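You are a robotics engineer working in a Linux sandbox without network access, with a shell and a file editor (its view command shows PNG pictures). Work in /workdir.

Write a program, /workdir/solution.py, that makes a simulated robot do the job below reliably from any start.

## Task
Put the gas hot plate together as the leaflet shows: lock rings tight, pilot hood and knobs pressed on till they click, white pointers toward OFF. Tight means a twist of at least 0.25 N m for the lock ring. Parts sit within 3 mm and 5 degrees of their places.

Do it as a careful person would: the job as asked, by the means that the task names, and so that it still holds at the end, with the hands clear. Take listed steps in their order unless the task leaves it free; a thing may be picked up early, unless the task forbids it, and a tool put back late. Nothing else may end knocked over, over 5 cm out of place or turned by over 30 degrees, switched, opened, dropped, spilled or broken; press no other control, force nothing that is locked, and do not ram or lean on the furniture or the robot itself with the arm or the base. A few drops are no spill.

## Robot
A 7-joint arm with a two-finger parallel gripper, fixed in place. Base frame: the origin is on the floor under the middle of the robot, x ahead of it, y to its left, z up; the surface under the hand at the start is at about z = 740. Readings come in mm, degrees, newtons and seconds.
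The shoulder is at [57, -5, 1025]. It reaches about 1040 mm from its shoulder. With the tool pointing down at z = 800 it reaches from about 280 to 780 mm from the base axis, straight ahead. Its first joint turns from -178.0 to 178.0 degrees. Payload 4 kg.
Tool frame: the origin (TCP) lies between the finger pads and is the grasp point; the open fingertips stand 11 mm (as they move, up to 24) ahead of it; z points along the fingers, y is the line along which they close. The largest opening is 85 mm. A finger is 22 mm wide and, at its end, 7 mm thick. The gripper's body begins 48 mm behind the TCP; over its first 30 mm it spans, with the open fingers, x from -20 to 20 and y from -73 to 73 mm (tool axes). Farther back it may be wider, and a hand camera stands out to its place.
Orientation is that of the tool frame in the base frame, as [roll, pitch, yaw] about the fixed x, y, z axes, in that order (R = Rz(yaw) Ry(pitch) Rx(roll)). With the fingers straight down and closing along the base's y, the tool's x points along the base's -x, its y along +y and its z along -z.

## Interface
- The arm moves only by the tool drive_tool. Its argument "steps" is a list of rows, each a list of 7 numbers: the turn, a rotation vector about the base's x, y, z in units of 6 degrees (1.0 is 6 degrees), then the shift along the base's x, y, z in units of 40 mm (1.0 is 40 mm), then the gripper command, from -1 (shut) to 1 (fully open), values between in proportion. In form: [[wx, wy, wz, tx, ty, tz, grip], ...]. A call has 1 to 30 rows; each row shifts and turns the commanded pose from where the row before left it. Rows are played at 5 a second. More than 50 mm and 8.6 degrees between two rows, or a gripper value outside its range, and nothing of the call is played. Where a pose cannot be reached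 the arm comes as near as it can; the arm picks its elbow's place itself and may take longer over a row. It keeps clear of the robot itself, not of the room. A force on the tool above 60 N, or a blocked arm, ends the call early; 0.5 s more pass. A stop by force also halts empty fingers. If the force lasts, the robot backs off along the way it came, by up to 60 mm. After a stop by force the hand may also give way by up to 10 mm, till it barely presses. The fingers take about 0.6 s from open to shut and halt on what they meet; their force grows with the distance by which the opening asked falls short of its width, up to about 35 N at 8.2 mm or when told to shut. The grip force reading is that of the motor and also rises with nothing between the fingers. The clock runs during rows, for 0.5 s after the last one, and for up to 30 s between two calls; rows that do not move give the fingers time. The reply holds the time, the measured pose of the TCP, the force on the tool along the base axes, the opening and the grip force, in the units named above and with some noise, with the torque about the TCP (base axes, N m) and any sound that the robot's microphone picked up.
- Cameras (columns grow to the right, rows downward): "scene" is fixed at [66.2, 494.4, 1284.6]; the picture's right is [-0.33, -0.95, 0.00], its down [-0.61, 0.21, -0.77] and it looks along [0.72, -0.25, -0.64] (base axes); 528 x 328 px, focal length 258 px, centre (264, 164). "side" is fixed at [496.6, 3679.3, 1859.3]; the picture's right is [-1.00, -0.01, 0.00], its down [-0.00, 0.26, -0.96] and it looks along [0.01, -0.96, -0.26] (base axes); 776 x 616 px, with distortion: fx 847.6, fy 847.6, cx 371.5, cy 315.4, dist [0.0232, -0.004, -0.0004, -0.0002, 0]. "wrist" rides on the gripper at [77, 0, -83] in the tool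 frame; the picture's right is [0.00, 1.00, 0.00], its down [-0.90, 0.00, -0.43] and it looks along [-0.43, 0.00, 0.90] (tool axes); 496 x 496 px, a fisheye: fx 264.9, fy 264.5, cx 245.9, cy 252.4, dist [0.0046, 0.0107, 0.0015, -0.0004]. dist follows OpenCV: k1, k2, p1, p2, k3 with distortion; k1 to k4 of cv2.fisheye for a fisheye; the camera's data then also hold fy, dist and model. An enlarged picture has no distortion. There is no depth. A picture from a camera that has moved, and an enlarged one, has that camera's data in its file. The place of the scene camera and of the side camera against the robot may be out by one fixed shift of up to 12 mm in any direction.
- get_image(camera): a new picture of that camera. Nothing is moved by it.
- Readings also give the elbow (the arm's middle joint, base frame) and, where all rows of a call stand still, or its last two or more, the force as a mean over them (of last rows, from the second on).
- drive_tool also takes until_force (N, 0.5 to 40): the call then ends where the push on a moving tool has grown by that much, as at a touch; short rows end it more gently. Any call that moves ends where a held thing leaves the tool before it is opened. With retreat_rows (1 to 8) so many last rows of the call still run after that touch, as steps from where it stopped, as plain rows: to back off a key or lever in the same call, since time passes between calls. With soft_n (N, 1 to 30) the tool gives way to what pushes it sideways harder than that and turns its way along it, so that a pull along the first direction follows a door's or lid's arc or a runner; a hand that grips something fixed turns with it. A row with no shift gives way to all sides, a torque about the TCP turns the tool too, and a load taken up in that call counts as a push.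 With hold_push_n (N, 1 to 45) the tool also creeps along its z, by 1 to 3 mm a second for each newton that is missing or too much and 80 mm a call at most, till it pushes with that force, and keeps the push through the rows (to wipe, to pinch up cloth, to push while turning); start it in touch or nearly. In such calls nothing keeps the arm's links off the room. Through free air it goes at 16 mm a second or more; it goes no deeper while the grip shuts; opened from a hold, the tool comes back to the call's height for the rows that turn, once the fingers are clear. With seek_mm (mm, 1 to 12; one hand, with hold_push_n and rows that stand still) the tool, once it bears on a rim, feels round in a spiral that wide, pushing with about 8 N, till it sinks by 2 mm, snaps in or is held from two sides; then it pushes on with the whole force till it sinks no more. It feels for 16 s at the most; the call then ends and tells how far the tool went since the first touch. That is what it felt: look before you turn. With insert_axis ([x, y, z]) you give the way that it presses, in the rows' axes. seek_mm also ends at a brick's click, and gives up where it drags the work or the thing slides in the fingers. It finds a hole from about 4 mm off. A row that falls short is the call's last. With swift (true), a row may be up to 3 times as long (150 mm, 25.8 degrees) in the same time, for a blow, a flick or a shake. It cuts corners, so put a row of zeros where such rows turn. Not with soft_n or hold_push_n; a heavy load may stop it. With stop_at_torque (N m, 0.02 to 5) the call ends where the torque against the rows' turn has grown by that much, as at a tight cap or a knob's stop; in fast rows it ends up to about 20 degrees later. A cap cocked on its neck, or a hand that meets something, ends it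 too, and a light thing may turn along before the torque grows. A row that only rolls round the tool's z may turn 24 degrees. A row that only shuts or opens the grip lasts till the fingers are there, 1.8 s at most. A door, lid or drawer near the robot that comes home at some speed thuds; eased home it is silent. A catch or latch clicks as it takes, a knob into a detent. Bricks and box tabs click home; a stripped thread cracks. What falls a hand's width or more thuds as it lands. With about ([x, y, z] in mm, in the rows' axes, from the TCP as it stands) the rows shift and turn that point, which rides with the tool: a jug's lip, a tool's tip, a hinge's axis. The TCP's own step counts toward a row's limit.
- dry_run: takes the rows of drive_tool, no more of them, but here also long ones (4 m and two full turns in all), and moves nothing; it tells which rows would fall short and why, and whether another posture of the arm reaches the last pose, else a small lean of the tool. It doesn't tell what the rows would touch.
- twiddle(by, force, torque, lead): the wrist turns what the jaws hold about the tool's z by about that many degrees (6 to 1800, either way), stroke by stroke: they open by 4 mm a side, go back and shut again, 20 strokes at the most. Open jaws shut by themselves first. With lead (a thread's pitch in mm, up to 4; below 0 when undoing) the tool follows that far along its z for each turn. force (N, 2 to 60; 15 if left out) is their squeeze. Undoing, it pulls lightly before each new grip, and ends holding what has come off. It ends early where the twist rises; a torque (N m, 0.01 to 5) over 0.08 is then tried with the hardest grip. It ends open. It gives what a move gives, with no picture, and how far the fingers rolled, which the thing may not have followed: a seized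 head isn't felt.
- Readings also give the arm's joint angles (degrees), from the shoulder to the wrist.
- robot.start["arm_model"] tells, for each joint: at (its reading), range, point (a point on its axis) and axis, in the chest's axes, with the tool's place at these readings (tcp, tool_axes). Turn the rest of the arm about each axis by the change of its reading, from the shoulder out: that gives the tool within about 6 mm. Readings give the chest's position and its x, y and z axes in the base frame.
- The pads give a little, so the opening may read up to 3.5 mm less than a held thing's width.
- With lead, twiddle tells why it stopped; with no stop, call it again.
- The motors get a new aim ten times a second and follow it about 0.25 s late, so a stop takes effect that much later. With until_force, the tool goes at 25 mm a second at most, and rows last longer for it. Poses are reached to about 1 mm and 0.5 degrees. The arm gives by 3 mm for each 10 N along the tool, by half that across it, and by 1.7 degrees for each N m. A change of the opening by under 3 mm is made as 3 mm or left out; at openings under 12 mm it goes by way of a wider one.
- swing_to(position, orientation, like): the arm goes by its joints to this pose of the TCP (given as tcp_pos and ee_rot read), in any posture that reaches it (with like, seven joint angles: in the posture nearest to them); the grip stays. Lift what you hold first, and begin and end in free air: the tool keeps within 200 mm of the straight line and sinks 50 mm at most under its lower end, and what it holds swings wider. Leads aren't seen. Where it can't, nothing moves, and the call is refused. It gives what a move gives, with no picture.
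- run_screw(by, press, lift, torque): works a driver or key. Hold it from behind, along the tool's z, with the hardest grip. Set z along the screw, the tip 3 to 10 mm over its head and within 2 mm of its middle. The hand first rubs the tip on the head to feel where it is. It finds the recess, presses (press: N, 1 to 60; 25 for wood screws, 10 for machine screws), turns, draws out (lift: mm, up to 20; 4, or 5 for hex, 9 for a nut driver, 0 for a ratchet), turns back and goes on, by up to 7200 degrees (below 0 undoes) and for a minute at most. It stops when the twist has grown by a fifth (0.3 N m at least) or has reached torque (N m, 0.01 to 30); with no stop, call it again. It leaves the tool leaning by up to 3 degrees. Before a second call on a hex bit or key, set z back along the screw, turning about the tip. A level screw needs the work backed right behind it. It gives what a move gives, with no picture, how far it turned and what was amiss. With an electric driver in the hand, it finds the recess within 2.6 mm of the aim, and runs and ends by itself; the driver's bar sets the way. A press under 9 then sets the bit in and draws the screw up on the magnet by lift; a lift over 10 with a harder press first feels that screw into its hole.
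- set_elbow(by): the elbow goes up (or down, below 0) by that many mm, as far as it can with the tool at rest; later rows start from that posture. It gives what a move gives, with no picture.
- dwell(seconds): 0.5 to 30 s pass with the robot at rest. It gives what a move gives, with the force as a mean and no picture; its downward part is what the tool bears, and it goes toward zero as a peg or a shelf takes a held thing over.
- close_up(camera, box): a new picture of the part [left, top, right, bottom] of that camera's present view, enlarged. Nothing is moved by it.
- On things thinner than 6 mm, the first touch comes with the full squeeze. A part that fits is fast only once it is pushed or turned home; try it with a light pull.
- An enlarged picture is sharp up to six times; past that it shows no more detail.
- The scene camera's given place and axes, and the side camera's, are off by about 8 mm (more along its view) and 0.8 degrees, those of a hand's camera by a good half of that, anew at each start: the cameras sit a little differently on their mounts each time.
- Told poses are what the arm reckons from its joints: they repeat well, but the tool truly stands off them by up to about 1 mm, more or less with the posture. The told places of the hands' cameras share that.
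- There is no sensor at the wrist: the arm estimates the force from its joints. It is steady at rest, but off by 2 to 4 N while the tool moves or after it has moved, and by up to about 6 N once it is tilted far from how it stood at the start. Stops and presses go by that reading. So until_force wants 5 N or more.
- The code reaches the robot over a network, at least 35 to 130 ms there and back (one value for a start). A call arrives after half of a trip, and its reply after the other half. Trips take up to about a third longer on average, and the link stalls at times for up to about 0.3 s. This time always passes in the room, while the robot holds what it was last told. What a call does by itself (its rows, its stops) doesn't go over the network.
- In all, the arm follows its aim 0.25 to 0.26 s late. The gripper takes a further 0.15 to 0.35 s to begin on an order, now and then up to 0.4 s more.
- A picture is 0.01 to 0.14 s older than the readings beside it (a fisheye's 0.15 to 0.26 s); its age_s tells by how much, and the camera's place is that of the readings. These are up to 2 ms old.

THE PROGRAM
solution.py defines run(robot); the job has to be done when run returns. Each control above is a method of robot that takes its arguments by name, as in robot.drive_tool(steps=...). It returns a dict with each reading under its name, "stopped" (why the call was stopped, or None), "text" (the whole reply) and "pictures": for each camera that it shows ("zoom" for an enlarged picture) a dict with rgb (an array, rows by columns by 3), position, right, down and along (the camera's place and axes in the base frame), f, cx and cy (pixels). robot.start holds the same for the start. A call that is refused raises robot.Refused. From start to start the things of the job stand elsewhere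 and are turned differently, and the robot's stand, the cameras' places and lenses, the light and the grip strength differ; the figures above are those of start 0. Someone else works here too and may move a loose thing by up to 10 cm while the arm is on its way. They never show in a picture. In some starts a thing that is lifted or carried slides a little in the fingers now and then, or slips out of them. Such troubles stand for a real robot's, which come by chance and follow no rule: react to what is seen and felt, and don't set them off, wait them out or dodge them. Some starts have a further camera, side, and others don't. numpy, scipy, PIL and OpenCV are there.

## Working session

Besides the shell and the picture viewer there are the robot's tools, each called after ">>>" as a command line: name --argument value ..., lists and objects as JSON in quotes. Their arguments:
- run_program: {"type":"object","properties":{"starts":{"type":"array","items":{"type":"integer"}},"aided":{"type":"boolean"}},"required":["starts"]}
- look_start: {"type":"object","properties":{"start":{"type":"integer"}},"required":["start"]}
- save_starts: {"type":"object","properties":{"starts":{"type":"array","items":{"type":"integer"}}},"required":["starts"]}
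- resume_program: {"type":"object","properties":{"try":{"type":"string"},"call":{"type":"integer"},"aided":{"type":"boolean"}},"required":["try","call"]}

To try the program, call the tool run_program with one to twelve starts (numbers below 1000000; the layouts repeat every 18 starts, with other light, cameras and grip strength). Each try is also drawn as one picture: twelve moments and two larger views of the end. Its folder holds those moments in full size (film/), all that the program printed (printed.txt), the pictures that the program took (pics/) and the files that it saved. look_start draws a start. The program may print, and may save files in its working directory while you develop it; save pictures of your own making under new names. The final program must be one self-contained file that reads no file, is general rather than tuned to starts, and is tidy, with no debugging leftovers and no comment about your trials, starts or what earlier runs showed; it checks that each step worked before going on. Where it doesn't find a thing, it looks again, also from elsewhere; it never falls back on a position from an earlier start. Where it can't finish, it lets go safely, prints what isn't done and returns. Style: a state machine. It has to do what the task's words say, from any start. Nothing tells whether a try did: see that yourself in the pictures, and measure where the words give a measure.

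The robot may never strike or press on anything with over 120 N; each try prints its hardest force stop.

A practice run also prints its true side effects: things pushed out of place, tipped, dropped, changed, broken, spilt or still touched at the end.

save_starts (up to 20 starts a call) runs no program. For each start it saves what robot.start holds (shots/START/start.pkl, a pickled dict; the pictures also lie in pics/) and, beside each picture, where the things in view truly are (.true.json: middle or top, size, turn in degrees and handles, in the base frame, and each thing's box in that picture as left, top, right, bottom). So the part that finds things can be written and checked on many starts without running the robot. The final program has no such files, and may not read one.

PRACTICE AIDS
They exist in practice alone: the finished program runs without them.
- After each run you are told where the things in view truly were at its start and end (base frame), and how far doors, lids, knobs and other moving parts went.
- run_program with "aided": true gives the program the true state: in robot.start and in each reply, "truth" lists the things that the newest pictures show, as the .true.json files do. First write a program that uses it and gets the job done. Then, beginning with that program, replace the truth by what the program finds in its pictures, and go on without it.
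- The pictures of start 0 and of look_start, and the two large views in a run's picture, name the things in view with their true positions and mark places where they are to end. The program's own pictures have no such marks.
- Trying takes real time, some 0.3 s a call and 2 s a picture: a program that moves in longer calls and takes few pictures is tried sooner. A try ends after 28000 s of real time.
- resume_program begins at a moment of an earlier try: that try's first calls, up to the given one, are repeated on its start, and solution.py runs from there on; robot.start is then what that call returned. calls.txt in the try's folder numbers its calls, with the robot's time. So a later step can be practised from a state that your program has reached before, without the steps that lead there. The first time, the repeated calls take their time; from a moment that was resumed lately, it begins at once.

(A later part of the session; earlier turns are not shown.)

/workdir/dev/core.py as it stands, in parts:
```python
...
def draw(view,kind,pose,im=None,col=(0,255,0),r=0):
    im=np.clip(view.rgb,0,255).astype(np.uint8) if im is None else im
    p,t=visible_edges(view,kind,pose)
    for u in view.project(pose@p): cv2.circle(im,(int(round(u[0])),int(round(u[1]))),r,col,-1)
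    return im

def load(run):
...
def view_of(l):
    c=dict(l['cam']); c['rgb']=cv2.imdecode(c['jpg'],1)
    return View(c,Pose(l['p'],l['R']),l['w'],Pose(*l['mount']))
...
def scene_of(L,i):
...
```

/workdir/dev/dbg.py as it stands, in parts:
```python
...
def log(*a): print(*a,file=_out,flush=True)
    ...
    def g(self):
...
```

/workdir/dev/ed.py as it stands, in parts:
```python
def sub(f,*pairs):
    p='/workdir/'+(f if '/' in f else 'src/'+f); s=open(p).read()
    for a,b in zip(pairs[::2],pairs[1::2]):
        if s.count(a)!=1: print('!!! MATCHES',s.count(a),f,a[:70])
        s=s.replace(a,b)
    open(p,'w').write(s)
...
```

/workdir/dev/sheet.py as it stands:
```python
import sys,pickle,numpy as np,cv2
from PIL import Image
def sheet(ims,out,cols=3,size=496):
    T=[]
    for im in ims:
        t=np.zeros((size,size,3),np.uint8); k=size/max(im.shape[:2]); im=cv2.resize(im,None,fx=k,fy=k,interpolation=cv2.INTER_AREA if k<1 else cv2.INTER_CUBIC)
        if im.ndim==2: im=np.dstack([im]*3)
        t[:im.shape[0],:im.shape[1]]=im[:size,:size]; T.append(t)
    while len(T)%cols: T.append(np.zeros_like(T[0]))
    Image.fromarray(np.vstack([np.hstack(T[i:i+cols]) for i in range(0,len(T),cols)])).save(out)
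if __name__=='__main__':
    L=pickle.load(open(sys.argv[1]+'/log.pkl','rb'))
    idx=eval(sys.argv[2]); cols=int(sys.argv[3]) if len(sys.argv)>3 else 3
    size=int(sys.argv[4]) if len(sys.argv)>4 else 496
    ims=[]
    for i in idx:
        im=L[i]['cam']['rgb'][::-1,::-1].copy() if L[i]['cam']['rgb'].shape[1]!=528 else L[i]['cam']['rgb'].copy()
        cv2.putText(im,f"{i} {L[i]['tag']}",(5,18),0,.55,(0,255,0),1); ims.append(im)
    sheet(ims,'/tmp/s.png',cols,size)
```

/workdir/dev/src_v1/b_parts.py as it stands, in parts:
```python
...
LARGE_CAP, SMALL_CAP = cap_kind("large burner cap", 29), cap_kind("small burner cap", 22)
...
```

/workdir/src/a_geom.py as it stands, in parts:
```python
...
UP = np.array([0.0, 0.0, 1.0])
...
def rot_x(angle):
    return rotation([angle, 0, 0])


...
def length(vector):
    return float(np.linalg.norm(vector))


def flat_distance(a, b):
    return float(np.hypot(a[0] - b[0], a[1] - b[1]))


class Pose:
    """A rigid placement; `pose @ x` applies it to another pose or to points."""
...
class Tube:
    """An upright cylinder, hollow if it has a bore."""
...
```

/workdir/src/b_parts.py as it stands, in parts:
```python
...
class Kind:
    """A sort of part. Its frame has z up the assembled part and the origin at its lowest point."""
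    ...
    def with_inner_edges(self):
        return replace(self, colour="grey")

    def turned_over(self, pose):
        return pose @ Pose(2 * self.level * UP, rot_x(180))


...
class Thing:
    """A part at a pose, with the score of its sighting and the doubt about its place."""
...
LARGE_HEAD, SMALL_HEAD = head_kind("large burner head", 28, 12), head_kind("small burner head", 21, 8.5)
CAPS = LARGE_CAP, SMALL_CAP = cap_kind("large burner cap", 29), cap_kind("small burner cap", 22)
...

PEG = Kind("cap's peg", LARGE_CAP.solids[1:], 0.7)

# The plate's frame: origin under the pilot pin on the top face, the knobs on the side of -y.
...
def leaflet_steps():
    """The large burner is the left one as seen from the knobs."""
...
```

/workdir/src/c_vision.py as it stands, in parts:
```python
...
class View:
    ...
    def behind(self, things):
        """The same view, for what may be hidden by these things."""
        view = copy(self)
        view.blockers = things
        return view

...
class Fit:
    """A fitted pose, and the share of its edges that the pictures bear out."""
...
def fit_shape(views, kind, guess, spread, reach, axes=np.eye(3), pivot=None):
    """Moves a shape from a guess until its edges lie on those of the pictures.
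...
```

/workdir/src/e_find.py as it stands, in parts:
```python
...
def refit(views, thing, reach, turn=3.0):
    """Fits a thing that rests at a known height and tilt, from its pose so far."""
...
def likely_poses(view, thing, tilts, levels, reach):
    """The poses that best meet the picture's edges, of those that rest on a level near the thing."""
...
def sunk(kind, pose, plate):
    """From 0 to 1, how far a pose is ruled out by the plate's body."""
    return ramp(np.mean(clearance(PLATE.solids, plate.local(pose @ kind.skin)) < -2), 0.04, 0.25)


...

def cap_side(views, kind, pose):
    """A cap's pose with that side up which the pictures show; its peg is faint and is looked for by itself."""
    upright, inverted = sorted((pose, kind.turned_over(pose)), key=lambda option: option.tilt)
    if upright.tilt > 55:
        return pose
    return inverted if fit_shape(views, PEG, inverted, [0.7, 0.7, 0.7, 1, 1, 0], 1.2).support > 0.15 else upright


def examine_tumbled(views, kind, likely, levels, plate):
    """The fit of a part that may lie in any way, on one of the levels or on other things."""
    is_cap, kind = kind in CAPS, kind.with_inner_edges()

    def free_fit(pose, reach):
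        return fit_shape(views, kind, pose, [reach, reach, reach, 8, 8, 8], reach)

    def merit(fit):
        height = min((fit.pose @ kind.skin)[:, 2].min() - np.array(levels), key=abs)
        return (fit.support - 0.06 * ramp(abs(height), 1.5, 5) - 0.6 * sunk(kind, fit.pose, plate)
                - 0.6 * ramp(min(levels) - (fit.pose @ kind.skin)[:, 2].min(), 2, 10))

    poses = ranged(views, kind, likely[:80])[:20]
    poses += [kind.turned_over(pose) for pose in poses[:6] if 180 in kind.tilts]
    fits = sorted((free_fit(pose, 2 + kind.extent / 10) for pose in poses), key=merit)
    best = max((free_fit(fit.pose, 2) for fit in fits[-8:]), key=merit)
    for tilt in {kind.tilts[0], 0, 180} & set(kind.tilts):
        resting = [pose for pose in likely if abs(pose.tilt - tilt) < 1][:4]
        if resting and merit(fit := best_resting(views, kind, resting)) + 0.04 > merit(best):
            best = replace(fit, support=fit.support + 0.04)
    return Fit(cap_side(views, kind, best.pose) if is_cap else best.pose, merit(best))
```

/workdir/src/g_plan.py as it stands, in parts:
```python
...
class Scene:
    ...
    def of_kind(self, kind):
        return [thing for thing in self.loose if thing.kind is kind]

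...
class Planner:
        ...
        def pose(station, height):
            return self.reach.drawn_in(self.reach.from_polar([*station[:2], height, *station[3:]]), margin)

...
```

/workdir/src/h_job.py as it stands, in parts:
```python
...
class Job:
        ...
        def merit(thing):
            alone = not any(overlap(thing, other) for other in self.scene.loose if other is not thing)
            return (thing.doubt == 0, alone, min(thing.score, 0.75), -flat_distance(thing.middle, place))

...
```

```bash
cd /workdir && sed -n 355,425p runs/022_start71/out.txt | cut -c1-200
```

```text
SEAT small burner cap #840 t=1574.9
   pic 210 hold s0.95 d [ 0. -0. -0.] turn [ 0.2 -0.1 -0. ] tilt 0.2 err [-1.  -0.7 -1.5] true yaw -104.0 tilt 1 foot 870.0
   pic 210 head s0.61 d [-0.1 -0.6  0. ] turn [ 0.  0. -0.] tilt 0.0 err [ -0.1  -0.6 -11.8] true yaw 145.0 tilt 180 foot 832.0
   pic 210 head s0.62 d [-0.1 -0.6  0. ] turn [ 0.  0. -0.] tilt 0.0 err [ -0.1  -0.6 -11.8] true yaw 145.0 tilt 180 foot 832.0
   feel True left [ 0.79  0.55 20.68] F [-1.5, 0.1, 0.6] above seat 17.7
   TROUBLE the arm fell short | #854 dwell   1592.4 [722.9, 13.3, 883.5] [179.3, 0.5, -1.5] F [-3.2, 0.0, 9.1] T [0.03, -0.09, 0.25] w 43.2 22.5
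RECOVER small burner cap #854 t=1592.4
SET_ASIDE small burner cap #856 t=1595.2
   feel True left [-0.66 -0.23  2.53] F [-0.8, -0.5, 0.6] above seat -1.5
LOCATE small burner cap #863 t=1608.2
   pic 213 TUMBLED s0.85 d [-0.1 -0.3 -1.3] turn [  -2.9   -1.4 -154.2] tilt 2.3 err [-0.  -0.3 -0.9] true yaw -134.0 tilt 0 foot 740.0
   plan FIT0  0.6 w44 (-2,1,-34) (0,-0,-3)
PICK small burner cap #871 t=1617.8
   pic 214 cap s0.97 d [-0.6  0.3  0. ] turn [ 0. -0.  0.] tilt 2.3 err [-0.6 -0.1 -0.9] true yaw -134.0 tilt 0 foot 740.0
   pic 215 cap s0.80 d [-0.   0.3  0. ] turn [ 0. -0.  0.] tilt 2.3 err [-0.7  0.2 -0.9] true yaw -134.0 tilt 0 foot 740.0
   pic 216 hold s0.97 d [ 0.1 -0.3  0.1] turn [ 0.3 -1.2  0. ] tilt 1.5 err [-1.   0.3 -1.3] true yaw -134.0 tilt 1 foot 784.0
SEAT small burner cap #882 t=1636.7
   pic 217 hold s0.91 d [-0.1  0.  -0.1] turn [ 0.5 -0.2 -0. ] tilt 0.5 err [-0.6 -0.3 -1.3] true yaw -86.0 tilt 1 foot 870.0
   pic 217 head s0.61 d [-0.1 -0.3  0. ] turn [ 0.  0. -0.] tilt 0.0 err [ -0.   -0.3 -11.8] true yaw 145.0 tilt 180 foot 832.0
   pic 217 head s0.62 d [-0.1 -0.3  0. ] turn [ 0.  0. -0.] tilt 0.0 err [ -0.   -0.3 -11.8] true yaw 145.0 tilt 180 foot 832.0
   feel True left [ 0.39 -0.36 20.43] F [-2.6, 1.0, 0.4] above seat 17.4
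   TROUBLE the arm fell short | #896 dwell   1654.0 [721.9, 13.0, 883.4] [178.2, 0.0, -1.6] F [-4.4, 1.3, 9.1] T [-0.08, -0.26, 0.23] w 44.0 23.1
RECOVER small burner cap #896 t=1654.0
SET_ASIDE small burner cap #898 t=1656.8
   feel True left [0.06 0.63 2.57] F [-1.1, -1.6, 0.6] above seat -1.4
LOCATE small burner cap #905 t=1670.0
   pic 220 TUMBLED s0.87 d [-0.1  0.6 -1.9] turn [  1.6  -1.  102.9] tilt 1.6 err [-0.6  0.4 -1.5] true yaw -131.0 tilt 0 foot 740.0
   plan FIT0  0.6 w44 (1,1,-15) (0,0,-3)
PICK small burner cap #914 t=1681.3
   pic 221 cap s0.95 d [-0.8  0.1  0. ] turn [-0. -0. -0.] tilt 1.6 err [-1.4  0.4 -1.5] true yaw -131.0 tilt 0 foot 740.0
   pic 222 cap s0.68 d [-0.4 -0.  -0. ] turn [-0. -0. -0.] tilt 1.6 err [-1.7  0.4 -1.5] true yaw -131.0 tilt 0 foot 740.0
   pic 223 hold s0.97 d [ 0.  -0.5  0.9] turn [-1.7 -0.7  0. ] tilt 0.3 err [-0.8  0.6 -1.5] true yaw -131.0 tilt 1 foot 784.0
SEAT small burner cap #925 t=1699.4
   pic 224 hold s0.90 d [0.1 0.  0. ] turn [-0.3 -0.2  0. ] tilt 0.3 err [-1.5 -0.1 -1.9] true yaw -101.0 tilt 1 foot 871.0
   pic 224 head s0.59 d [-0.  -0.5  0. ] turn [ 0.  0. -0.] tilt 0.0 err [  0.   -0.5 -11.8] true yaw 145.0 tilt 180 foot 832.0
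   pic 224 head s0.60 d [-0.  -0.5  0. ] turn [ 0.  0. -0.] tilt 0.0 err [  0.   -0.5 -11.8] true yaw 145.0 tilt 180 foot 832.0
   feel True left [ 1.    0.12 20.76] F [-0.8, -0.1, 0.4] above seat 17.8
   TROUBLE the arm fell short | #939 dwell   1717.2 [722.6, 12.4, 882.7] [-178.5, 1.3, -1.4] F [-2.7, -0.2, 9.0] T [0.17, 0.01, 0.26] w 43.6 22.6
RECOVER small burner cap #939 t=1717.2
   TROUBLE the arm fell short | #941 dwell   1719.9 [722.0, 12.3, 904.3] [-178.5, 1.5, -1.4] F [-0.7, 0.2, -1.4] T [0.17, 0.02, 0.14] w 43.6 23.0
RECOVER small burner cap #941 t=1719.9
SET_ASIDE small burner cap #942 t=1721.6
   feel True left [ 0.6  -0.37  2.52] F [-1.4, 0.6, 1.2] above seat -1.5
LOCATE small burner cap #947 t=1734.0
   pic 227 TUMBLED s0.92 d [-0.2  0.3 -1.5] turn [-0.8  1.  51.5] tilt 1.2 err [-0.6  0.1 -1.2] true yaw -101.0 tilt 0 foot 740.0
   plan FIT0  0.6 w44 (-1,0,-23) (-0,0,-3)
PICK small burner cap #956 t=1745.0
   pic 228 cap s1.00 d [-0.4 -0.   0. ] turn [ 0. -0.  0.] tilt 1.2 err [-1.   0.1 -1.2] true yaw -101.0 tilt 0 foot 740.0
   pic 229 cap s0.83 d [-0.3  0.5  0. ] turn [ 0. -0. -0.] tilt 1.2 err [-1.3  0.6 -1.1] true yaw -101.0 tilt 0 foot 740.0
   pic 230 hold s0.97 d [-0.8  0.5  0.8] turn [ 1.  -0.6  0. ] tilt 0.4 err [-1.   0.4 -1.7] true yaw -101.0 tilt 0 foot 784.0
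SEAT small burner cap #967 t=1763.2
      #968 drive_tool [629.5, -107.5, 852.4] F [-1.4, 0.2, 0.6] w 15.6 stopped in row 6: the held thing left the tool
   TROUBLE stopped in row 6: the held thing left the tool; the commanded pose is now the measured one | #968 drive_tool 13  1765.6 [629.5, -107.5, 852.4] [178.8, -0.2, -25.4] F [-1.4, 0.2, 0.6] T [-0.
RECOVER small burner cap #968 t=1765.6
SEEK small burner cap #969 t=1766.8
   suspects [(array([ 631., -101.,  782.]), 1.13)] [([618.0, -113.0, 747.0], 0)]
LOCATE small burner cap #976 t=1777.6
   pic 235 TUMBLED s0.90 d [ 0.7  0.1 -2.9] turn [  0.4 -13.3  -0.1] tilt 1.7 err [-0.1 -0.2 -0.7] true yaw -107.0 tilt 0 foot 740.0
   plan FIT0  0.8 w44 (0,2,-79) (-0,0,-3)
PICK small burner cap #984 t=1789.6
   pic 236 cap s1.00 d [ 0.   0.5 -0. ] turn [-0. -0.  0.] tilt 1.7 err [-0.1  0.3 -0.7] true yaw -107.0 tilt 0 foot 740.0
   pic 237 cap s0.85 d [-0.2  0.1  0. ] turn [-0. -0.  0.] tilt 1.7 err [-0.3  0.4 -0.7] true yaw -107.0 tilt 0 foot 740.0
   pic 238 hold s0.97 d [-0.3  0.2 -0. ] turn [-0.8 -0.6  0. ] tilt 1.1 err [ 0.   0.7 -0.9] true yaw -107.0 tilt 1 foot 784.0
SEAT small burner cap #996 t=1809.8
   pic 239 hold s0.90 d [-0.2  0.  -0.3] turn [ 0.2  0.1 -0. ] tilt 0.2 err [-1.2  0.1 -1.5] true yaw -19.0 tilt 1 foot 870.0
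   pic 239 head s0.60 d [-0.1 -0.5  0. ] turn [ 0.  0. -0.] tilt 0.0 err [ -0.1  -0.6 -11.8] true yaw 145.0 tilt 180 foot 832.0
   pic 239 head s0.61 d [-0.1 -0.5  0. ] turn [ 0.  0. -0.] tilt 0.0 err [ -0.1  -0.6 -11.8] true yaw 145.0 tilt 180 foot 832.0
   feel True left [ 0.48 -0.49 20.36] F [-1.3, 0.0, 1.3] above seat 17.4
   TROUBLE the arm fell short | #1011 dwell   1830.2 [722.6, 12.5, 883.6] [179.2, -0.2, -1.5] F [-3.1, -0.5, 10.0] T [0.14, -0.03, 0.16] w 43.6 22.4
RECOVER small burner cap #1011 t=1830.2
SET_ASIDE small burner cap #1013 t=1833.0
```

```bash
cd /workdir/dev && cat ttumb.py tchk.py; ls /workdir/runs | awk -F_ '{print $1}' | uniq -c | tr '\n' ' '
```

```text
import sys,time,re; sys.path.insert(0,'/workdir/dev')
from core import *
from multiprocessing import Pool
cv2.setNumThreads(1); ONLY=""
if len(sys.argv)>2: exec(sys.argv[2])
def one(d):
    L=load(d); seen=[]; out=[]
    for m in re.finditer(r'pic (\d+) TUMBLED s(-?[\d.]+)',open(d+'/out.txt').read()):
        i=int(m[1]); a,b=L[i-1],L[i]; sc,reach=scene_of(L,i-1); n,p,R,s=a['st']['part']; k=KN[n]
        th=Thing(k,Pose(p,R),1,a['st'].get('doubt',12))
        for t in sc.of_kind(k):
            if flat_distance(t.middle,th.middle)<45: th=t
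        t=min([t for t in b['truth'] if t['name']==n],key=lambda t:length(th.middle-t['centre']),default=None)
        if t is None or not re.search(ONLY,n) or flat_distance(th.middle,t['centre'])>k.extent+th.doubt+10 or seen.count(t['centre'])>1: continue
        seen.append(t['centre']); views=[view_of(l).behind([sc.body,*sc.fitted]) for l in (a,b)]
        t0=time.time(); levels=sc.levels(th)
        likely=sorted(likely_poses(views[0],th,k.tilts,levels,k.extent+th.doubt),key=lambda pose:sunk(k,pose,sc.plate)>.9)
        f=examine_tumbled(views,k,likely,levels,sc.plate); e=f.pose@k.middle-t['centre']; tl=f.pose.tilt
        if k is RING and (t['tilt']>90)!=(tl>90): tl=180-tl
        bad=length(e)>3.5 or abs(tl-t['tilt'])>6
        out.append((n,f.support,bad,time.time()-t0,f"{d[-11:]} {i} {n[-9:]} s{f.support:.2f} (was {m[2]}) {np.round(e,1)} {tl:.0f}/{t['tilt']} z{t['foot_top_z'][0]}",[draw(v,k,f.pose,r=2) for v in views] if bad or f.support<.5 else []))
    return out
if __name__=='__main__':
    R=sum(Pool(2).map(one,[d[:-8] for d in sorted(glob.glob('/workdir/runs/'+sys.argv[1]+'/log.pkl'))],1),[])
    for r in R:
        if r[5]: print(r[4],'BAD'*int(r[2]))
    for n in KN:
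        r=[x for x in R if x[0]==n and not x[2]]
        if r: print(n,len(r),'ok; supports',np.percentile([x[1] for x in r],[0,25,50]),'t',round(np.mean([x[3] for x in r])))
    ims=sum((r[5] for r in R),[])
    if ims: sheet(ims[:18],'/tmp/s.png',6,270)
exec(open('/workdir/dev/core.py').read())
steps=leaflet_steps(); res={}; ims=[]
for d in sorted(glob.glob('/workdir/runs/02[01]_*'))+sorted(glob.glob('/workdir/runs/019_*')):
    L=load(d)
    for l in L:
        st=l['st']
        if not(l['tag'] in('check cap','check head') and l['cam'].get('model')!='fisheye'): continue
        n=13-st['left']; pos=l['tag']=='check cap'; step=steps[n if pos else n+2]; v=view_of(l)
        p=Pose(*st['target']).shifted(0 if pos else 17*UP); k=step.kind
        def add(name,f,p): res.setdefault((name,pos),[]).append((f.support,length(f.pose.p-p.p),f.pose.tilt))
        add('free',f0:=fit_shape([v],k.with_inner_edges(),p,[1.5,1.5,2,3,3,0],3),p)
        add('rest',refit([v],Thing(k.with_inner_edges(),p),3),p)
        r=k.radius; k2=replace(k,solids=[Tube(r,7.2,13.0),Tube(r-1.4,13,14.4)],colour='grey')
        add('chamfer',f:=fit_shape([v],k2,p,[1.5,1.5,2,3,3,0],3),p)
        add('socket',refit([v],Thing(step.socket,p.shifted(-17*UP)),3),p.shifted(-17*UP))
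        if pos and f0.support<.55: ims.append(draw(v,k.with_inner_edges(),f0.pose))
for k,v in sorted(res.items()):
    v=np.array(v); print(k,len(v),'support',np.percentile(v[:,0],[0,5,25,50,95,100]),'off',np.percentile(v[:,1],[0,50,95,100]),'tilt',v[:,2].max().round(1))
sheet(ims[:6],'/tmp/s.png',3,440)
      1 001       1 003       1 004       4 005       1 006       1 007       1 008       8 010       1 011       1 012       6 013       1 014       4 015       3 016       4 017       3 018       4 019       6 020      12 021       4 022 
```

```bash
cd /workdir && grep -n "DROPPED" runs/022_start71/out.txt | head -12 | cut -c1-120; n=$(grep -n "DROPPED small burner head" runs/022_start71/out.txt | head -1 | cut -d: -f1); sed -n "$n,+24p" runs/022_start71/out.txt | cut -c1-190
```

```text
15:   DROPPED pilot hood at [499.7 346.3 845. ] row 1 of 19
42:   DROPPED drip bowl at [538.5 447.1 859.3] row 0 of 1
69:   DROPPED drip bowl at [ 584.9 -218.8  850.2] row 0 of 4
107:   DROPPED lock ring at [719.4 208.  913.8] row 20 of 23
148:   DROPPED lock ring at [720.6  12.9 912. ] row 20 of 21
178:   DROPPED large burner head at [709.  156.1 913.7] row 22 of 26
205:   DROPPED small burner head at [704.5   6.8 922. ] row 17 of 19
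243:   DROPPED large burner cap at [531.3 133.6 879.6] row 4 of 4
280:   DROPPED small burner cap at [519.  -19.9 867.8] row 1 of 1
   DROPPED small burner head at [704.5   6.8 922. ] row 17 of 19
   TROUBLE the part has slipped from the fingers | #492 dwell   999.1 [704.5, 6.8, 922.0] [179.5, -0.2, -0.8] F [-1.4, 0.9, 1.2] T [0.02, -0.19, 0.22] w 0.0 17.3
RECOVER small burner head #492 t=999.1
SEEK small burner head #492 t=999.1
   suspects [(array([674.,  -4., 822.]), 1.91)] [([681.0, 2.0, 833.0], 150)]
LOCATE small burner head #499 t=1012.0
   pic 132 TUMBLED s0.68 d [-5.1 -1.4 -8.1] turn [-148.1  -33.7   85.2] tilt 29.2 err [ -6.3  -1.5 -10. ] true yaw 177.0 tilt 150 foot 810.0
   plan FIT0  1.9 w42 (3,11,31) (-1,-20,-3)
PICK small burner head #506 t=1024.6
   pic 133 head s0.58 d [ 0.2 -0.1  0.1] turn [-0.   0.   0.5] tilt 29.2 err [-6.1 -1.6 -9.9] true yaw 177.0 tilt 150 foot 810.0
   pic 134 head s0.52 d [-0.1 -0.4  0. ] turn [-0.   0.   0.4] tilt 29.2 err [-6.2 -2.  -9.9] true yaw 177.0 tilt 150 foot 810.0
   pic 135 hold s0.63 d [-0.2 -0.4 -0.4] turn [ 0.3  0.5 -0. ] tilt 29.5 err [ -5.9  -2.1 -10.4] true yaw 177.0 tilt 150 foot 854.0
SEAT small burner head #517 t=1042.6
   pic 136 hold s0.58 d [0.  0.  0.1] turn [ 0.  -0.1  0. ] tilt 0.1 err [ -0.6   0.1 -12. ] true yaw 145.0 tilt 180 foot 868.0
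   pic 136 post s0.86 d [-0.5 -0.   0. ] turn [ 0. -0. -0.] tilt 0.0 
   pic 136 post s0.88 d [-0.5 -0.   0. ] turn [ 0.  0. -0.] tilt 0.0 
   feel True left [ 0.28 -0.79  3.64] F [-2.1, 1.9, 2.9] above seat 0.6
CHECK small burner head #527 t=1058.7
   pic 138 head s0.71 d [ 0.8 -0.7  0.2] turn [-0.   0.1  0. ] tilt 0.1 err [  0.3  -0.7 -11.7] true yaw 145.0 tilt 180 foot 832.0
LOCATE large burner cap #531 t=1062.0
   pic 140 examine s0.64 d [ 0.7 -0.4 -0.1] turn [-0. -0.  0.] tilt 0.0 err [-0.5 -0.3  0.3] true yaw 48.0 tilt 0 foot 740.0
   plan FIT0  0.7 w58 (-0,-5,-3) (-0,-5,-3)
PICK large burner cap #535 t=1066.4
   pic 141 cap s0.70 d [ 0.1 -0.2 -0. ] turn [ 0. -0.  0.] tilt 0.0 err [-0.4 -0.6  0.2] true yaw 48.0 tilt 0 foot 740.0
   pic 142 cap s0.52 d [ 0.   0.2 -0. ] turn [ 0. -0.  0.] tilt 0.0 err [-0.4 -0.4  0.2] true yaw 48.0 tilt 0 foot 740.0
```

```bash
cd /workdir && grep -h "TUMBLED" -B3 runs/0*/out.txt >/dev/null; for d in runs/0*; do [ -f $d/out.txt ] && awk -v d=$d '/^LOCATE/{k=$0} /TUMBLED/{ if (k ~ /head/) print d, k, $0}' $d/out.txt; done | sed -E 's/#[0-9]+ t=[0-9.]+//; s/d \[[^]]*\] turn \[[^]]*\]//; s/runs\///; s/LOCATE//; s/burner head//; s/ +/ /g' | cut -c1-150
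```

```text
018_start19 large pic 145 TUMBLED s0.95 tilt 0.3 err [-1. 1. 0.8] true yaw -101.0 tilt 0 foot 740.0
018_start19 small pic 161 TUMBLED s0.71 tilt 177.7 err [-0.7 -0.8 0.6] true yaw 126.0 tilt 180 foot 740.0
018_start19 small pic 167 TUMBLED s0.72 tilt 89.8 err [-1.3 -0.3 -0.1] true yaw 119.0 tilt 90 foot 732.0
018_start20 large pic 288 TUMBLED s0.17 tilt 167.3 err [ 24.9 -164.4 -2.2] true yaw 3.0 tilt 7 foot 813.0
018_start20 large pic 291 TUMBLED s0.79 tilt 6.2 err [-0.2 -0.2 -0.9] true yaw 3.0 tilt 7 foot 813.0
018_start20 small pic 305 TUMBLED s0.78 tilt 89.6 err [ 0.3 0.2 -0.7] true yaw 15.0 tilt 90 foot 738.0
018_start27 large pic 282 TUMBLED s0.85 tilt 35.6 err [-0.3 -0.5 0.7] true yaw -154.0 tilt 35 foot 797.0
018_start27 small pic 300 TUMBLED s0.84 tilt 42.3 err [-0. -0.9 0.6] true yaw -156.0 tilt 42 foot 803.0
019_start19 large pic 164 TUMBLED s0.90 tilt 180.0 err [-0.8 1. 0.4] true yaw 82.0 tilt 180 foot 740.0
019_start19 large pic 170 TUMBLED s0.80 tilt 0.8 err [-0.7 0.8 0.9] true yaw 103.0 tilt 0 foot 740.0
019_start19 small pic 186 TUMBLED s0.90 tilt 42.9 err [-1.3 -0.9 1.3] true yaw 154.0 tilt 42 foot 730.0
019_start22 large pic 117 TUMBLED s0.96 tilt 0.8 err [ 0.4 0.4 -1.2] true yaw -71.0 tilt 0 foot 740.0
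019_start22 large pic 125 TUMBLED s0.82 tilt 180.0 err [ 0.4 0.5 -0.8] true yaw 31.0 tilt 180 foot 740.0
019_start22 large pic 131 TUMBLED s0.96 tilt 34.7 err [-0.1 0.6 -0.1] true yaw -69.0 tilt 35 foot 730.0
019_start22 small pic 147 TUMBLED s0.94 tilt 0.0 err [-0.5 0.8 -0.2] true yaw -92.0 tilt 0 foot 740.0
019_start27 large pic 132 TUMBLED s0.88 tilt 35.0 err [ 0.4 -0.8 0.4] true yaw 164.0 tilt 35 foot 727.0
019_start27 small pic 148 TUMBLED s0.79 tilt 42.1 err [ 0.9 -0.9 0.5] true yaw 83.0 tilt 42 foot 725.0
019_start27 small pic 152 TUMBLED s0.82 tilt 42.1 err [ 0.8 -1. 0.3] true yaw 83.0 tilt 42 foot 725.0
019_start31 large pic 117 TUMBLED s0.85 tilt 35.6 err [ 0.3 -0.3 0.9] true yaw 9.0 tilt 35 foot 794.0
019_start31 small pic 133 TUMBLED s0.77 tilt 177.5 err [ 0.6 -0.9 -0.6] true yaw 42.0 tilt 180 foot 740.0
019_start31 small pic 138 TUMBLED s0.75 tilt 178.2 err [ 0.5 -1. 0.4] true yaw 42.0 tilt 180 foot 740.0
019_start31 small pic 143 TUMBLED s0.80 tilt 177.4 err [ 0.5 -1. -0.1] true yaw 42.0 tilt 180 foot 740.0
019_start31 small pic 148 TUMBLED s0.68 tilt 178.4 err [ 0.5 -0.8 0.1] true yaw 42.0 tilt 180 foot 740.0
019_start31 small pic 154 TUMBLED s0.90 tilt 42.0 err [-0.1 -0.1 0.3] true yaw 65.0 tilt 42 foot 728.0
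022_start58 large pic 114 TUMBLED s0.84 tilt 2.0 err [ 0.4 -0.2 0.3] true yaw -57.0 tilt 1 foot 814.0
022_start58 small pic 130 TUMBLED s0.75 tilt 177.9 err [ 0.8 -0.1 0.4] true yaw 123.0 tilt 180 foot 740.0
022_start58 small pic 136 TUMBLED s0.67 tilt 41.9 err [0.5 0.3 1. ] true yaw 178.0 tilt 42 foot 728.0
022_start64 large pic 120 TUMBLED s0.84 tilt 163.2 err [-0.2 -0.1 -0.4] true yaw -37.0 tilt 163 foot 737.0
022_start64 large pic 126 TUMBLED s0.98 tilt 0.0 err [-0.4 -0.1 0.1] true yaw -31.0 tilt 0 foot 740.0
022_start64 small pic 142 TUMBLED s0.73 tilt 3.4 err [0.1 0.7 0.4] true yaw -140.0 tilt 0 foot 810.0
022_start67 large pic 128 TUMBLED s0.85 tilt 34.8 err [-0.4 0.8 0.2] true yaw 20.0 tilt 35 foot 794.0
022_start67 small pic 144 TUMBLED s0.88 tilt 34.1 err [-0.2 0.4 0.9] true yaw -141.0 tilt 34 foot 805.0
022_start71 large pic 116 TUMBLED s0.86 tilt 33.0 err [ 0. -0.2 0.3] true yaw 128.0 tilt 33 foot 806.0
022_start71 small pic 132 TUMBLED s0.68 tilt 29.2 err [ -6.3 -1.5 -10. ] true yaw 177.0 tilt 150 foot 810.0
```

```bash
cd /workdir/dev && cat > thead.py <<'E'
import sys,re; sys.path.insert(0,'/workdir/dev')
from core import *
d='/workdir/runs/022_start71'; L=load(d); i=132
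a,b=L[i-1],L[i]; sc,reach=scene_of(L,i-1); n,p,R,s=a['st']['part']; k=KN[n]
th=Thing(k,Pose(p,R),1,a['st'].get('doubt',12)); views=[view_of(l).behind([sc.body,*sc.fitted]) for l in (a,b)]
levels=sc.levels(th)
likely=sorted(likely_poses(views[0],th,k.tilts,levels,k.extent+th.doubt),key=lambda pose:sunk(k,pose,sc.plate)>.9)
f=examine_tumbled(views,k,likely,levels,sc.plate); print(f.support,f.pose.tilt,levels)
o=f.pose@Pose(36*UP,rot_x(180)); g=fit_shape(views,k,o,[2,2,2,8,8,8],2); g0=fit_shape(views,k,f.pose,[2,2,2,8,8,8],2); print(g.support,g.pose.tilt,g0.support,(g.pose@k.skin)[:,2].min(),(g0.pose@k.skin)[:,2].min())
ims=[np.clip(v.rgb,0,255).astype(np.uint8) for v in views]+[np.clip(view_of(L[j]).rgb,0,255).astype(np.uint8) for j in (136,138)]+[draw(v,k,f.pose,r=1) for v in views]+[draw(v,k,g.pose,r=1) for v in views]
sheet(ims,'/tmp/s.png',4,380)
E
python3 thead.py
```

```text
0.6790705414386223 29.214798272347053 [np.float64(810.1524550053077), np.float64(832.1524550053077)]
0.6686750620734482 150.76437429564132 0.6823026660048549 812.9012521242994 808.4592187320144
```

View /tmp/s.png

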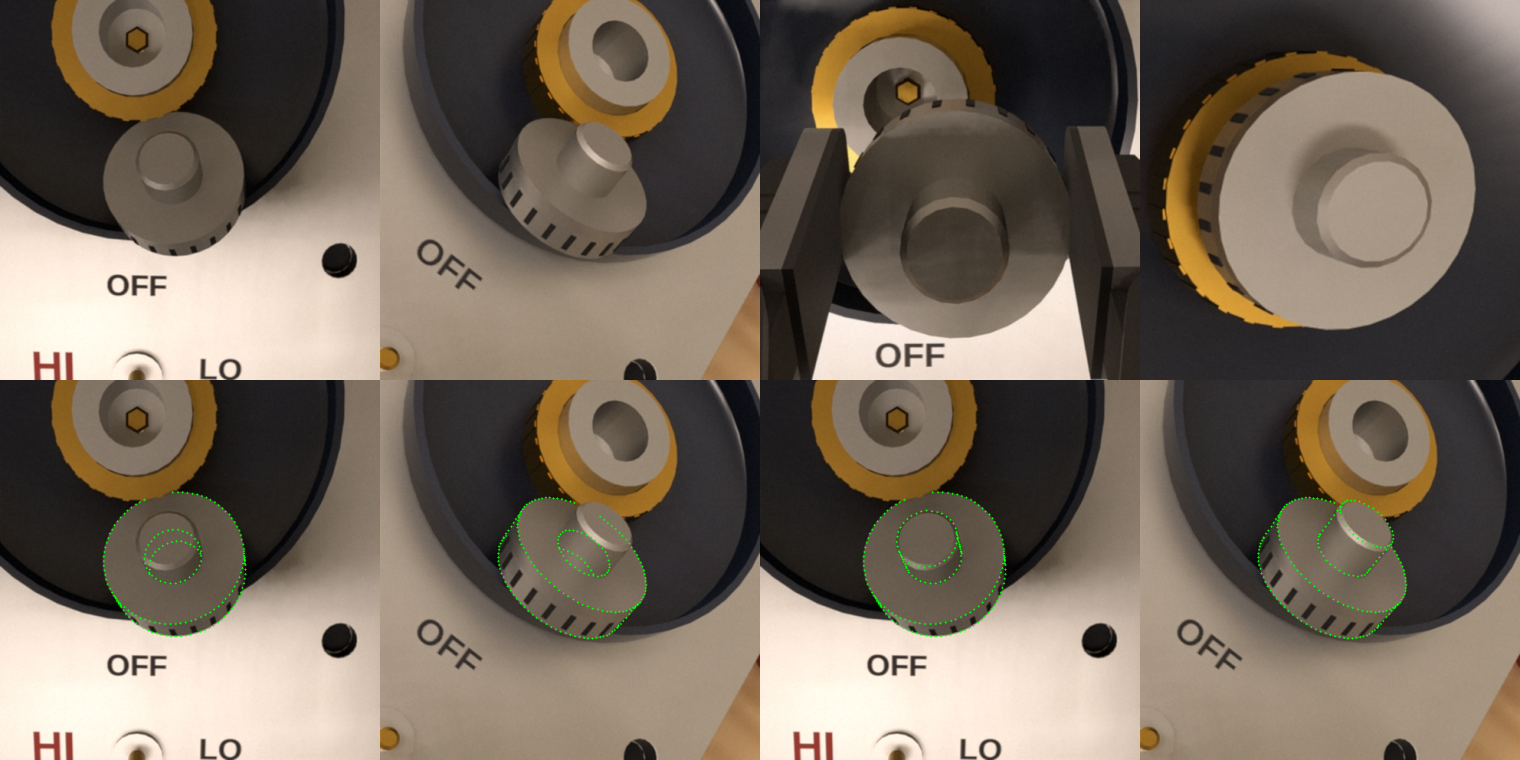

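```bash
cd /workdir/dev && cat > thead.py <<'E'
import sys,re; sys.path.insert(0,'/workdir/dev')
from core import *
from multiprocessing import Pool
cv2.setNumThreads(1)
BORE=Kind("bore",[Tube(8.5,23.95,24)],.7)
def ends(k):
    r=k.solids[1].radius
    return Kind("a",[Tube(r,1.2,1.25),Tube(r-1.2,0,.05)],.7),Kind("b",[Tube(r-1.2,0,.05)],.7),Kind("c",[Tube(r,1.2,12)],.7)
def sup(views,kind,pose): return fit_shape(views,kind,pose,[.7,.7,.7,1,1,0],1.2).support
def one(d):
    L=load(d); out=[]
    for m in re.finditer(r'pic (\d+) TUMBLED s(-?[\d.]+)',open(d+'/out.txt').read()):
        i=int(m[1]); a,b=L[i-1],L[i]; n,p,R,s=a['st']['part']; k=KN[n]
        if 'head' not in n or float(m[2])<.4: continue
        sc,reach=scene_of(L,i-1)
        th=Thing(k,Pose(p,R),1,a['st'].get('doubt',12))
        for t in sc.of_kind(k):
            if flat_distance(t.middle,th.middle)<45: th=t
        t=min([t for t in b['truth'] if t['name']==n],key=lambda t:length(th.middle-t['centre']),default=None)
        views=[view_of(l).behind([sc.body,*sc.fitted]) for l in (a,b)]
        levels=sc.levels(th)
        likely=sorted(likely_poses(views[0],th,k.tilts,levels,k.extent+th.doubt),key=lambda pose:sunk(k,pose,sc.plate)>.9)
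        f=examine_tumbled(views,k,likely,levels,sc.plate)
        up,inv=sorted((f.pose,f.pose@Pose(36*UP,rot_x(180))),key=lambda o:o.tilt)
        out.append(f"{d[-11:]} {i} {n[:5]} s{f.support:.2f} {f.pose.tilt:.0f}/{t['tilt']} bore {sup(views,BORE,up):.2f} ends "+' '.join(f'{sup(views,e,inv):.2f}' for e in ends(k)))
    return out
if __name__=='__main__':
    R=sum(Pool(2).map(one,[d[:-8] for d in sorted(glob.glob('/workdir/runs/0[12][892]_*/log.pkl'))],1),[])
    print('\n'.join(sorted(R,key=lambda r:int(r.split('/')[1].split()[0]))))
E
time python3 thead.py
```

```text
018_start19 145 large s0.95 0/0 bore 0.95 ends 0.02 0.02 0.01
019_start19 170 large s0.80 1/0 bore 0.73 ends 0.02 0.02 0.01
019_start22 117 large s0.96 1/0 bore 1.00 ends 0.01 0.02 0.00
019_start22 147 small s0.94 0/0 bore 0.93 ends 0.20 0.22 0.38
022_start64 126 large s0.98 0/0 bore 1.00 ends 0.02 0.03 0.01
022_start64 142 small s0.73 3/0 bore 0.62 ends 0.17 0.21 0.24
022_start58 114 large s0.84 2/1 bore 0.98 ends 0.01 0.00 0.01
018_start20 291 large s0.80 6/7 bore 0.98 ends 0.07 0.08 0.03
022_start71 116 large s0.86 33/33 bore 0.95 ends 0.03 0.04 0.04
022_start67 144 small s0.88 34/34 bore 0.96 ends 0.05 0.05 0.32
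018_start27 282 large s0.85 36/35 bore 0.92 ends 0.05 0.10 0.01
019_start22 131 large s0.96 35/35 bore 1.00 ends 0.06 0.05 0.04
019_start27 132 large s0.88 35/35 bore 0.96 ends 0.04 0.07 0.05
019_start31 117 large s0.85 36/35 bore 0.88 ends 0.02 0.03 0.01
022_start67 128 large s0.85 35/35 bore 0.91 ends 0.03 0.05 0.01
018_start27 300 small s0.84 42/42 bore 0.83 ends 0.04 0.05 0.31
019_start19 186 small s0.90 43/42 bore 0.97 ends 0.05 0.08 0.31
019_start27 148 small s0.79 42/42 bore 0.82 ends 0.03 0.01 0.30
019_start27 152 small s0.82 42/42 bore 0.82 ends 0.02 0.02 0.28
019_start31 154 small s0.90 42/42 bore 0.85 ends 0.02 0.01 0.38
022_start58 136 small s0.67 42/42 bore 0.58 ends 0.00 0.00 0.33
018_start19 167 small s0.72 90/90 bore 0.49 ends 0.04 0.01 0.17
018_start20 305 small s0.78 90/90 bore 0.97 ends 0.07 0.09 0.32
022_start71 132 small s0.68 29/150 bore 0.32 ends 0.61 0.51 0.55
022_start64 120 large s0.84 163/163 bore 0.13 ends 0.80 0.82 0.78
018_start19 161 small s0.70 178/180 bore 0.35 ends 0.52 0.44 0.51
019_start19 164 large s0.90 180/180 bore 0.04 ends 0.96 1.00 0.92
019_start22 125 large s0.82 180/180 bore 0.05 ends 0.91 0.94 0.82
019_start31 133 small s0.77 177/180 bore 0.39 ends 0.61 0.47 0.65
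019_start31 138 small s0.75 178/180 bore 0.42 ends 0.62 0.46 0.66
019_start31 143 small s0.80 177/180 bore 0.40 ends 0.63 0.47 0.65
019_start31 148 small s0.68 178/180 bore 0.39 ends 0.56 0.41 0.66
022_start58 130 small s0.75 178/180 bore 0.39 ends 0.58 0.44 0.63
real	1m26.752s
user	2m45.129s
sys	0m1.152s
```

```bash
cd /workdir/dev && cat ed.py && python3 - <<'E'
from ed import *
sub('b_parts','''PEG = Kind("cap's peg", LARGE_CAP.solids[1:], 0.7)
''','''# What shows only of a cap or a head that lies upside down, with the share of its edges that proves it.
UNDERSIDES = {**{cap: (Kind("peg", cap.solids[1:], 0.7), 0.15) for cap in CAPS},
              **{head: (Kind("spigot's end", [Tube(spigot, 1.2, 1.25), Tube(spigot - 1.2, 0, 0.05)], 0.7), 0.35)
                 for head, spigot in ((LARGE_HEAD, 12), (SMALL_HEAD, 8.5))}}
''')
sub('e_find','''def cap_side(views, kind, pose):
    """A cap's pose with that side up which the pictures show; its peg is faint and is looked for by itself."""
    upright, inverted = sorted((pose, kind.turned_over(pose)), key=lambda option: option.tilt)
    if upright.tilt > 55:
        return pose
    return inverted if fit_shape(views, PEG, inverted, [0.7, 0.7, 0.7, 1, 1, 0], 1.2).support > 0.15 else upright
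''','''def side_up(views, kind, pose):
    """The pose with that side up which the pictures show; a faint underside is looked for by itself."""
    if kind not in UNDERSIDES or 55 < pose.tilt < 125:
        return pose
    rim, (underside, proof) = kind.solids[0], UNDERSIDES[kind]
    upright, inverted = sorted((pose, pose @ Pose((rim.bottom + rim.top) * UP, rot_x(180))), key=lambda way: way.tilt)
    return inverted if fit_shape(views, underside, inverted, [0.7, 0.7, 0.7, 1, 1, 0], 1.2).support > proof else upright
''','''def examine_tumbled(views, kind, likely, levels, plate):
    """The fit of a part that may lie in any way, on one of the levels or on other things."""
    is_cap, kind = kind in CAPS, kind.with_inner_edges()
''','''def examine_tumbled(views, sort, likely, levels, plate):
    """The fit of a part that may lie in any way, on one of the levels or on other things."""
    kind = sort.with_inner_edges()
''','''    return Fit(cap_side(views, kind, best.pose) if is_cap else best.pose, merit(best))''','''    return Fit(side_up(views, sort, best.pose), merit(best))''')
E
cat > tside.py <<'E'
exec(open('/workdir/dev/core.py').read())
steps=leaflet_steps(); res={}
for d in sorted(glob.glob('/workdir/runs/02[012]_*'))+sorted(glob.glob('/workdir/runs/019_*')):
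    L=load(d)
    for l in L:
        st=l['st']
        if not(l['tag'] in('check cap','check head') and l['cam'].get('model')!='fisheye'): continue
        step=steps[13-st['left']]; v=view_of(l); p=Pose(*st['target']); k=step.kind
        f=refit([v],Thing(k.with_inner_edges(),p),3); rim=k.solids[0]
        s=fit_shape([v],UNDERSIDES[k][0],f.pose@Pose((rim.bottom+rim.top)*UP,rot_x(180)),[.7,.7,.7,1,1,0],1.2).support
        res.setdefault(k.name,[]).append((round(s,2),d[-11:]))
for k,v in res.items(): print(k,len(v),sorted(v)[-5:])
E
python3 tside.py
```

```text
def sub(f,*pairs):
    p='/workdir/'+(f if '/' in f else 'src/'+f); s=open(p).read()
    for a,b in zip(pairs[::2],pairs[1::2]):
        if s.count(a)!=1: print('!!! MATCHES',s.count(a),f,a[:70])
        s=s.replace(a,b)
    open(p,'w').write(s)
def cut(f,start,end,new):
    p='/workdir/'+(f if '/' in f else 'src/'+f); s=open(p).read(); a=s.index(start); b=s.index(end,a+1) if end else len(s)
    open(p,'w').write(s[:a]+new+s[b:])Traceback (most recent call last):
  File "<stdin>", line 2, in <module>
  File "/workdir/dev/ed.py", line 2, in sub
    p='/workdir/'+(f if '/' in f else 'src/'+f); s=open(p).read()
                                                   ~~~~^^^
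FileNotFoundError: [Errno 2] No such file or directory: '/workdir/src/b_parts'
Traceback (most recent call last):
  File "/workdir/dev/tside.py", line 10, in <module>
    s=fit_shape([v],UNDERSIDES[k][0],f.pose@Pose((rim.bottom+rim.top)*UP,rot_x(180)),[.7,.7,.7,1,1,0],1.2).support
                    ^^^^^^^^^^
NameError: name 'UNDERSIDES' is not defined
```

```bash
cd /workdir/dev && python3 - <<'E'
from ed import *
sub('b_parts.py','''PEG = Kind("cap's peg", LARGE_CAP.solids[1:], 0.7)
''','''# What shows of a cap or a head only when it lies upside down, with the share of its edges that proves it.
UNDERSIDES = {**{cap: (Kind("peg", cap.solids[1:], 0.7), 0.15) for cap in CAPS},
              **{head: (Kind("spigot's end", [Tube(spigot, 1.2, 1.25), Tube(spigot - 1.2, 0, 0.05)], 0.7), 0.35)
                 for head, spigot in ((LARGE_HEAD, 12), (SMALL_HEAD, 8.5))}}
''')
sub('e_find.py','''def cap_side(views, kind, pose):
    """A cap's pose with that side up which the pictures show; its peg is faint and is looked for by itself."""
    upright, inverted = sorted((pose, kind.turned_over(pose)), key=lambda option: option.tilt)
    if upright.tilt > 55:
        return pose
    return inverted if fit_shape(views, PEG, inverted, [0.7, 0.7, 0.7, 1, 1, 0], 1.2).support > 0.15 else upright
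''','''def side_up(views, kind, pose):
    """The pose with that side up which the pictures show; a faint underside is looked for by itself."""
    if kind not in UNDERSIDES or 55 < pose.tilt < 125:
        return pose
    rim, (underside, proof) = kind.solids[0], UNDERSIDES[kind]
    upright, inverted = sorted((pose, pose @ Pose((rim.bottom + rim.top) * UP, rot_x(180))), key=lambda way: way.tilt)
    return inverted if fit_shape(views, underside, inverted, [0.7, 0.7, 0.7, 1, 1, 0], 1.2).support > proof else upright
''','''def examine_tumbled(views, kind, likely, levels, plate):
    """The fit of a part that may lie in any way, on one of the levels or on other things."""
    is_cap, kind = kind in CAPS, kind.with_inner_edges()
''','''def examine_tumbled(views, sort, likely, levels, plate):
    """The fit of a part that may lie in any way, on one of the levels or on other things."""
    kind = sort.with_inner_edges()
''','''    return Fit(cap_side(views, kind, best.pose) if is_cap else best.pose, merit(best))''','''    return Fit(side_up(views, sort, best.pose), merit(best))''')
E
python3 tside.py
```

```text
large burner head 26 [(0.07, '022_start64'), (0.08, '019_start19'), (0.08, '021_start38'), (0.09, '020_start47'), (0.09, '021_start46')]
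small burner head 26 [(0.05, '021_start49'), (0.05, '022_start67'), (0.06, '022_start64'), (0.07, '022_start58'), (0.53, '022_start71')]
large burner cap 26 [(0.0, '022_start64'), (0.0, '022_start67'), (0.0, '022_start71'), (0.01, '021_start46'), (0.02, '021_start38')]
small burner cap 25 [(0.0, '022_start67'), (0.01, '019_start27'), (0.01, '020_start53'), (0.01, '021_start38'), (0.01, '021_start46')]
```

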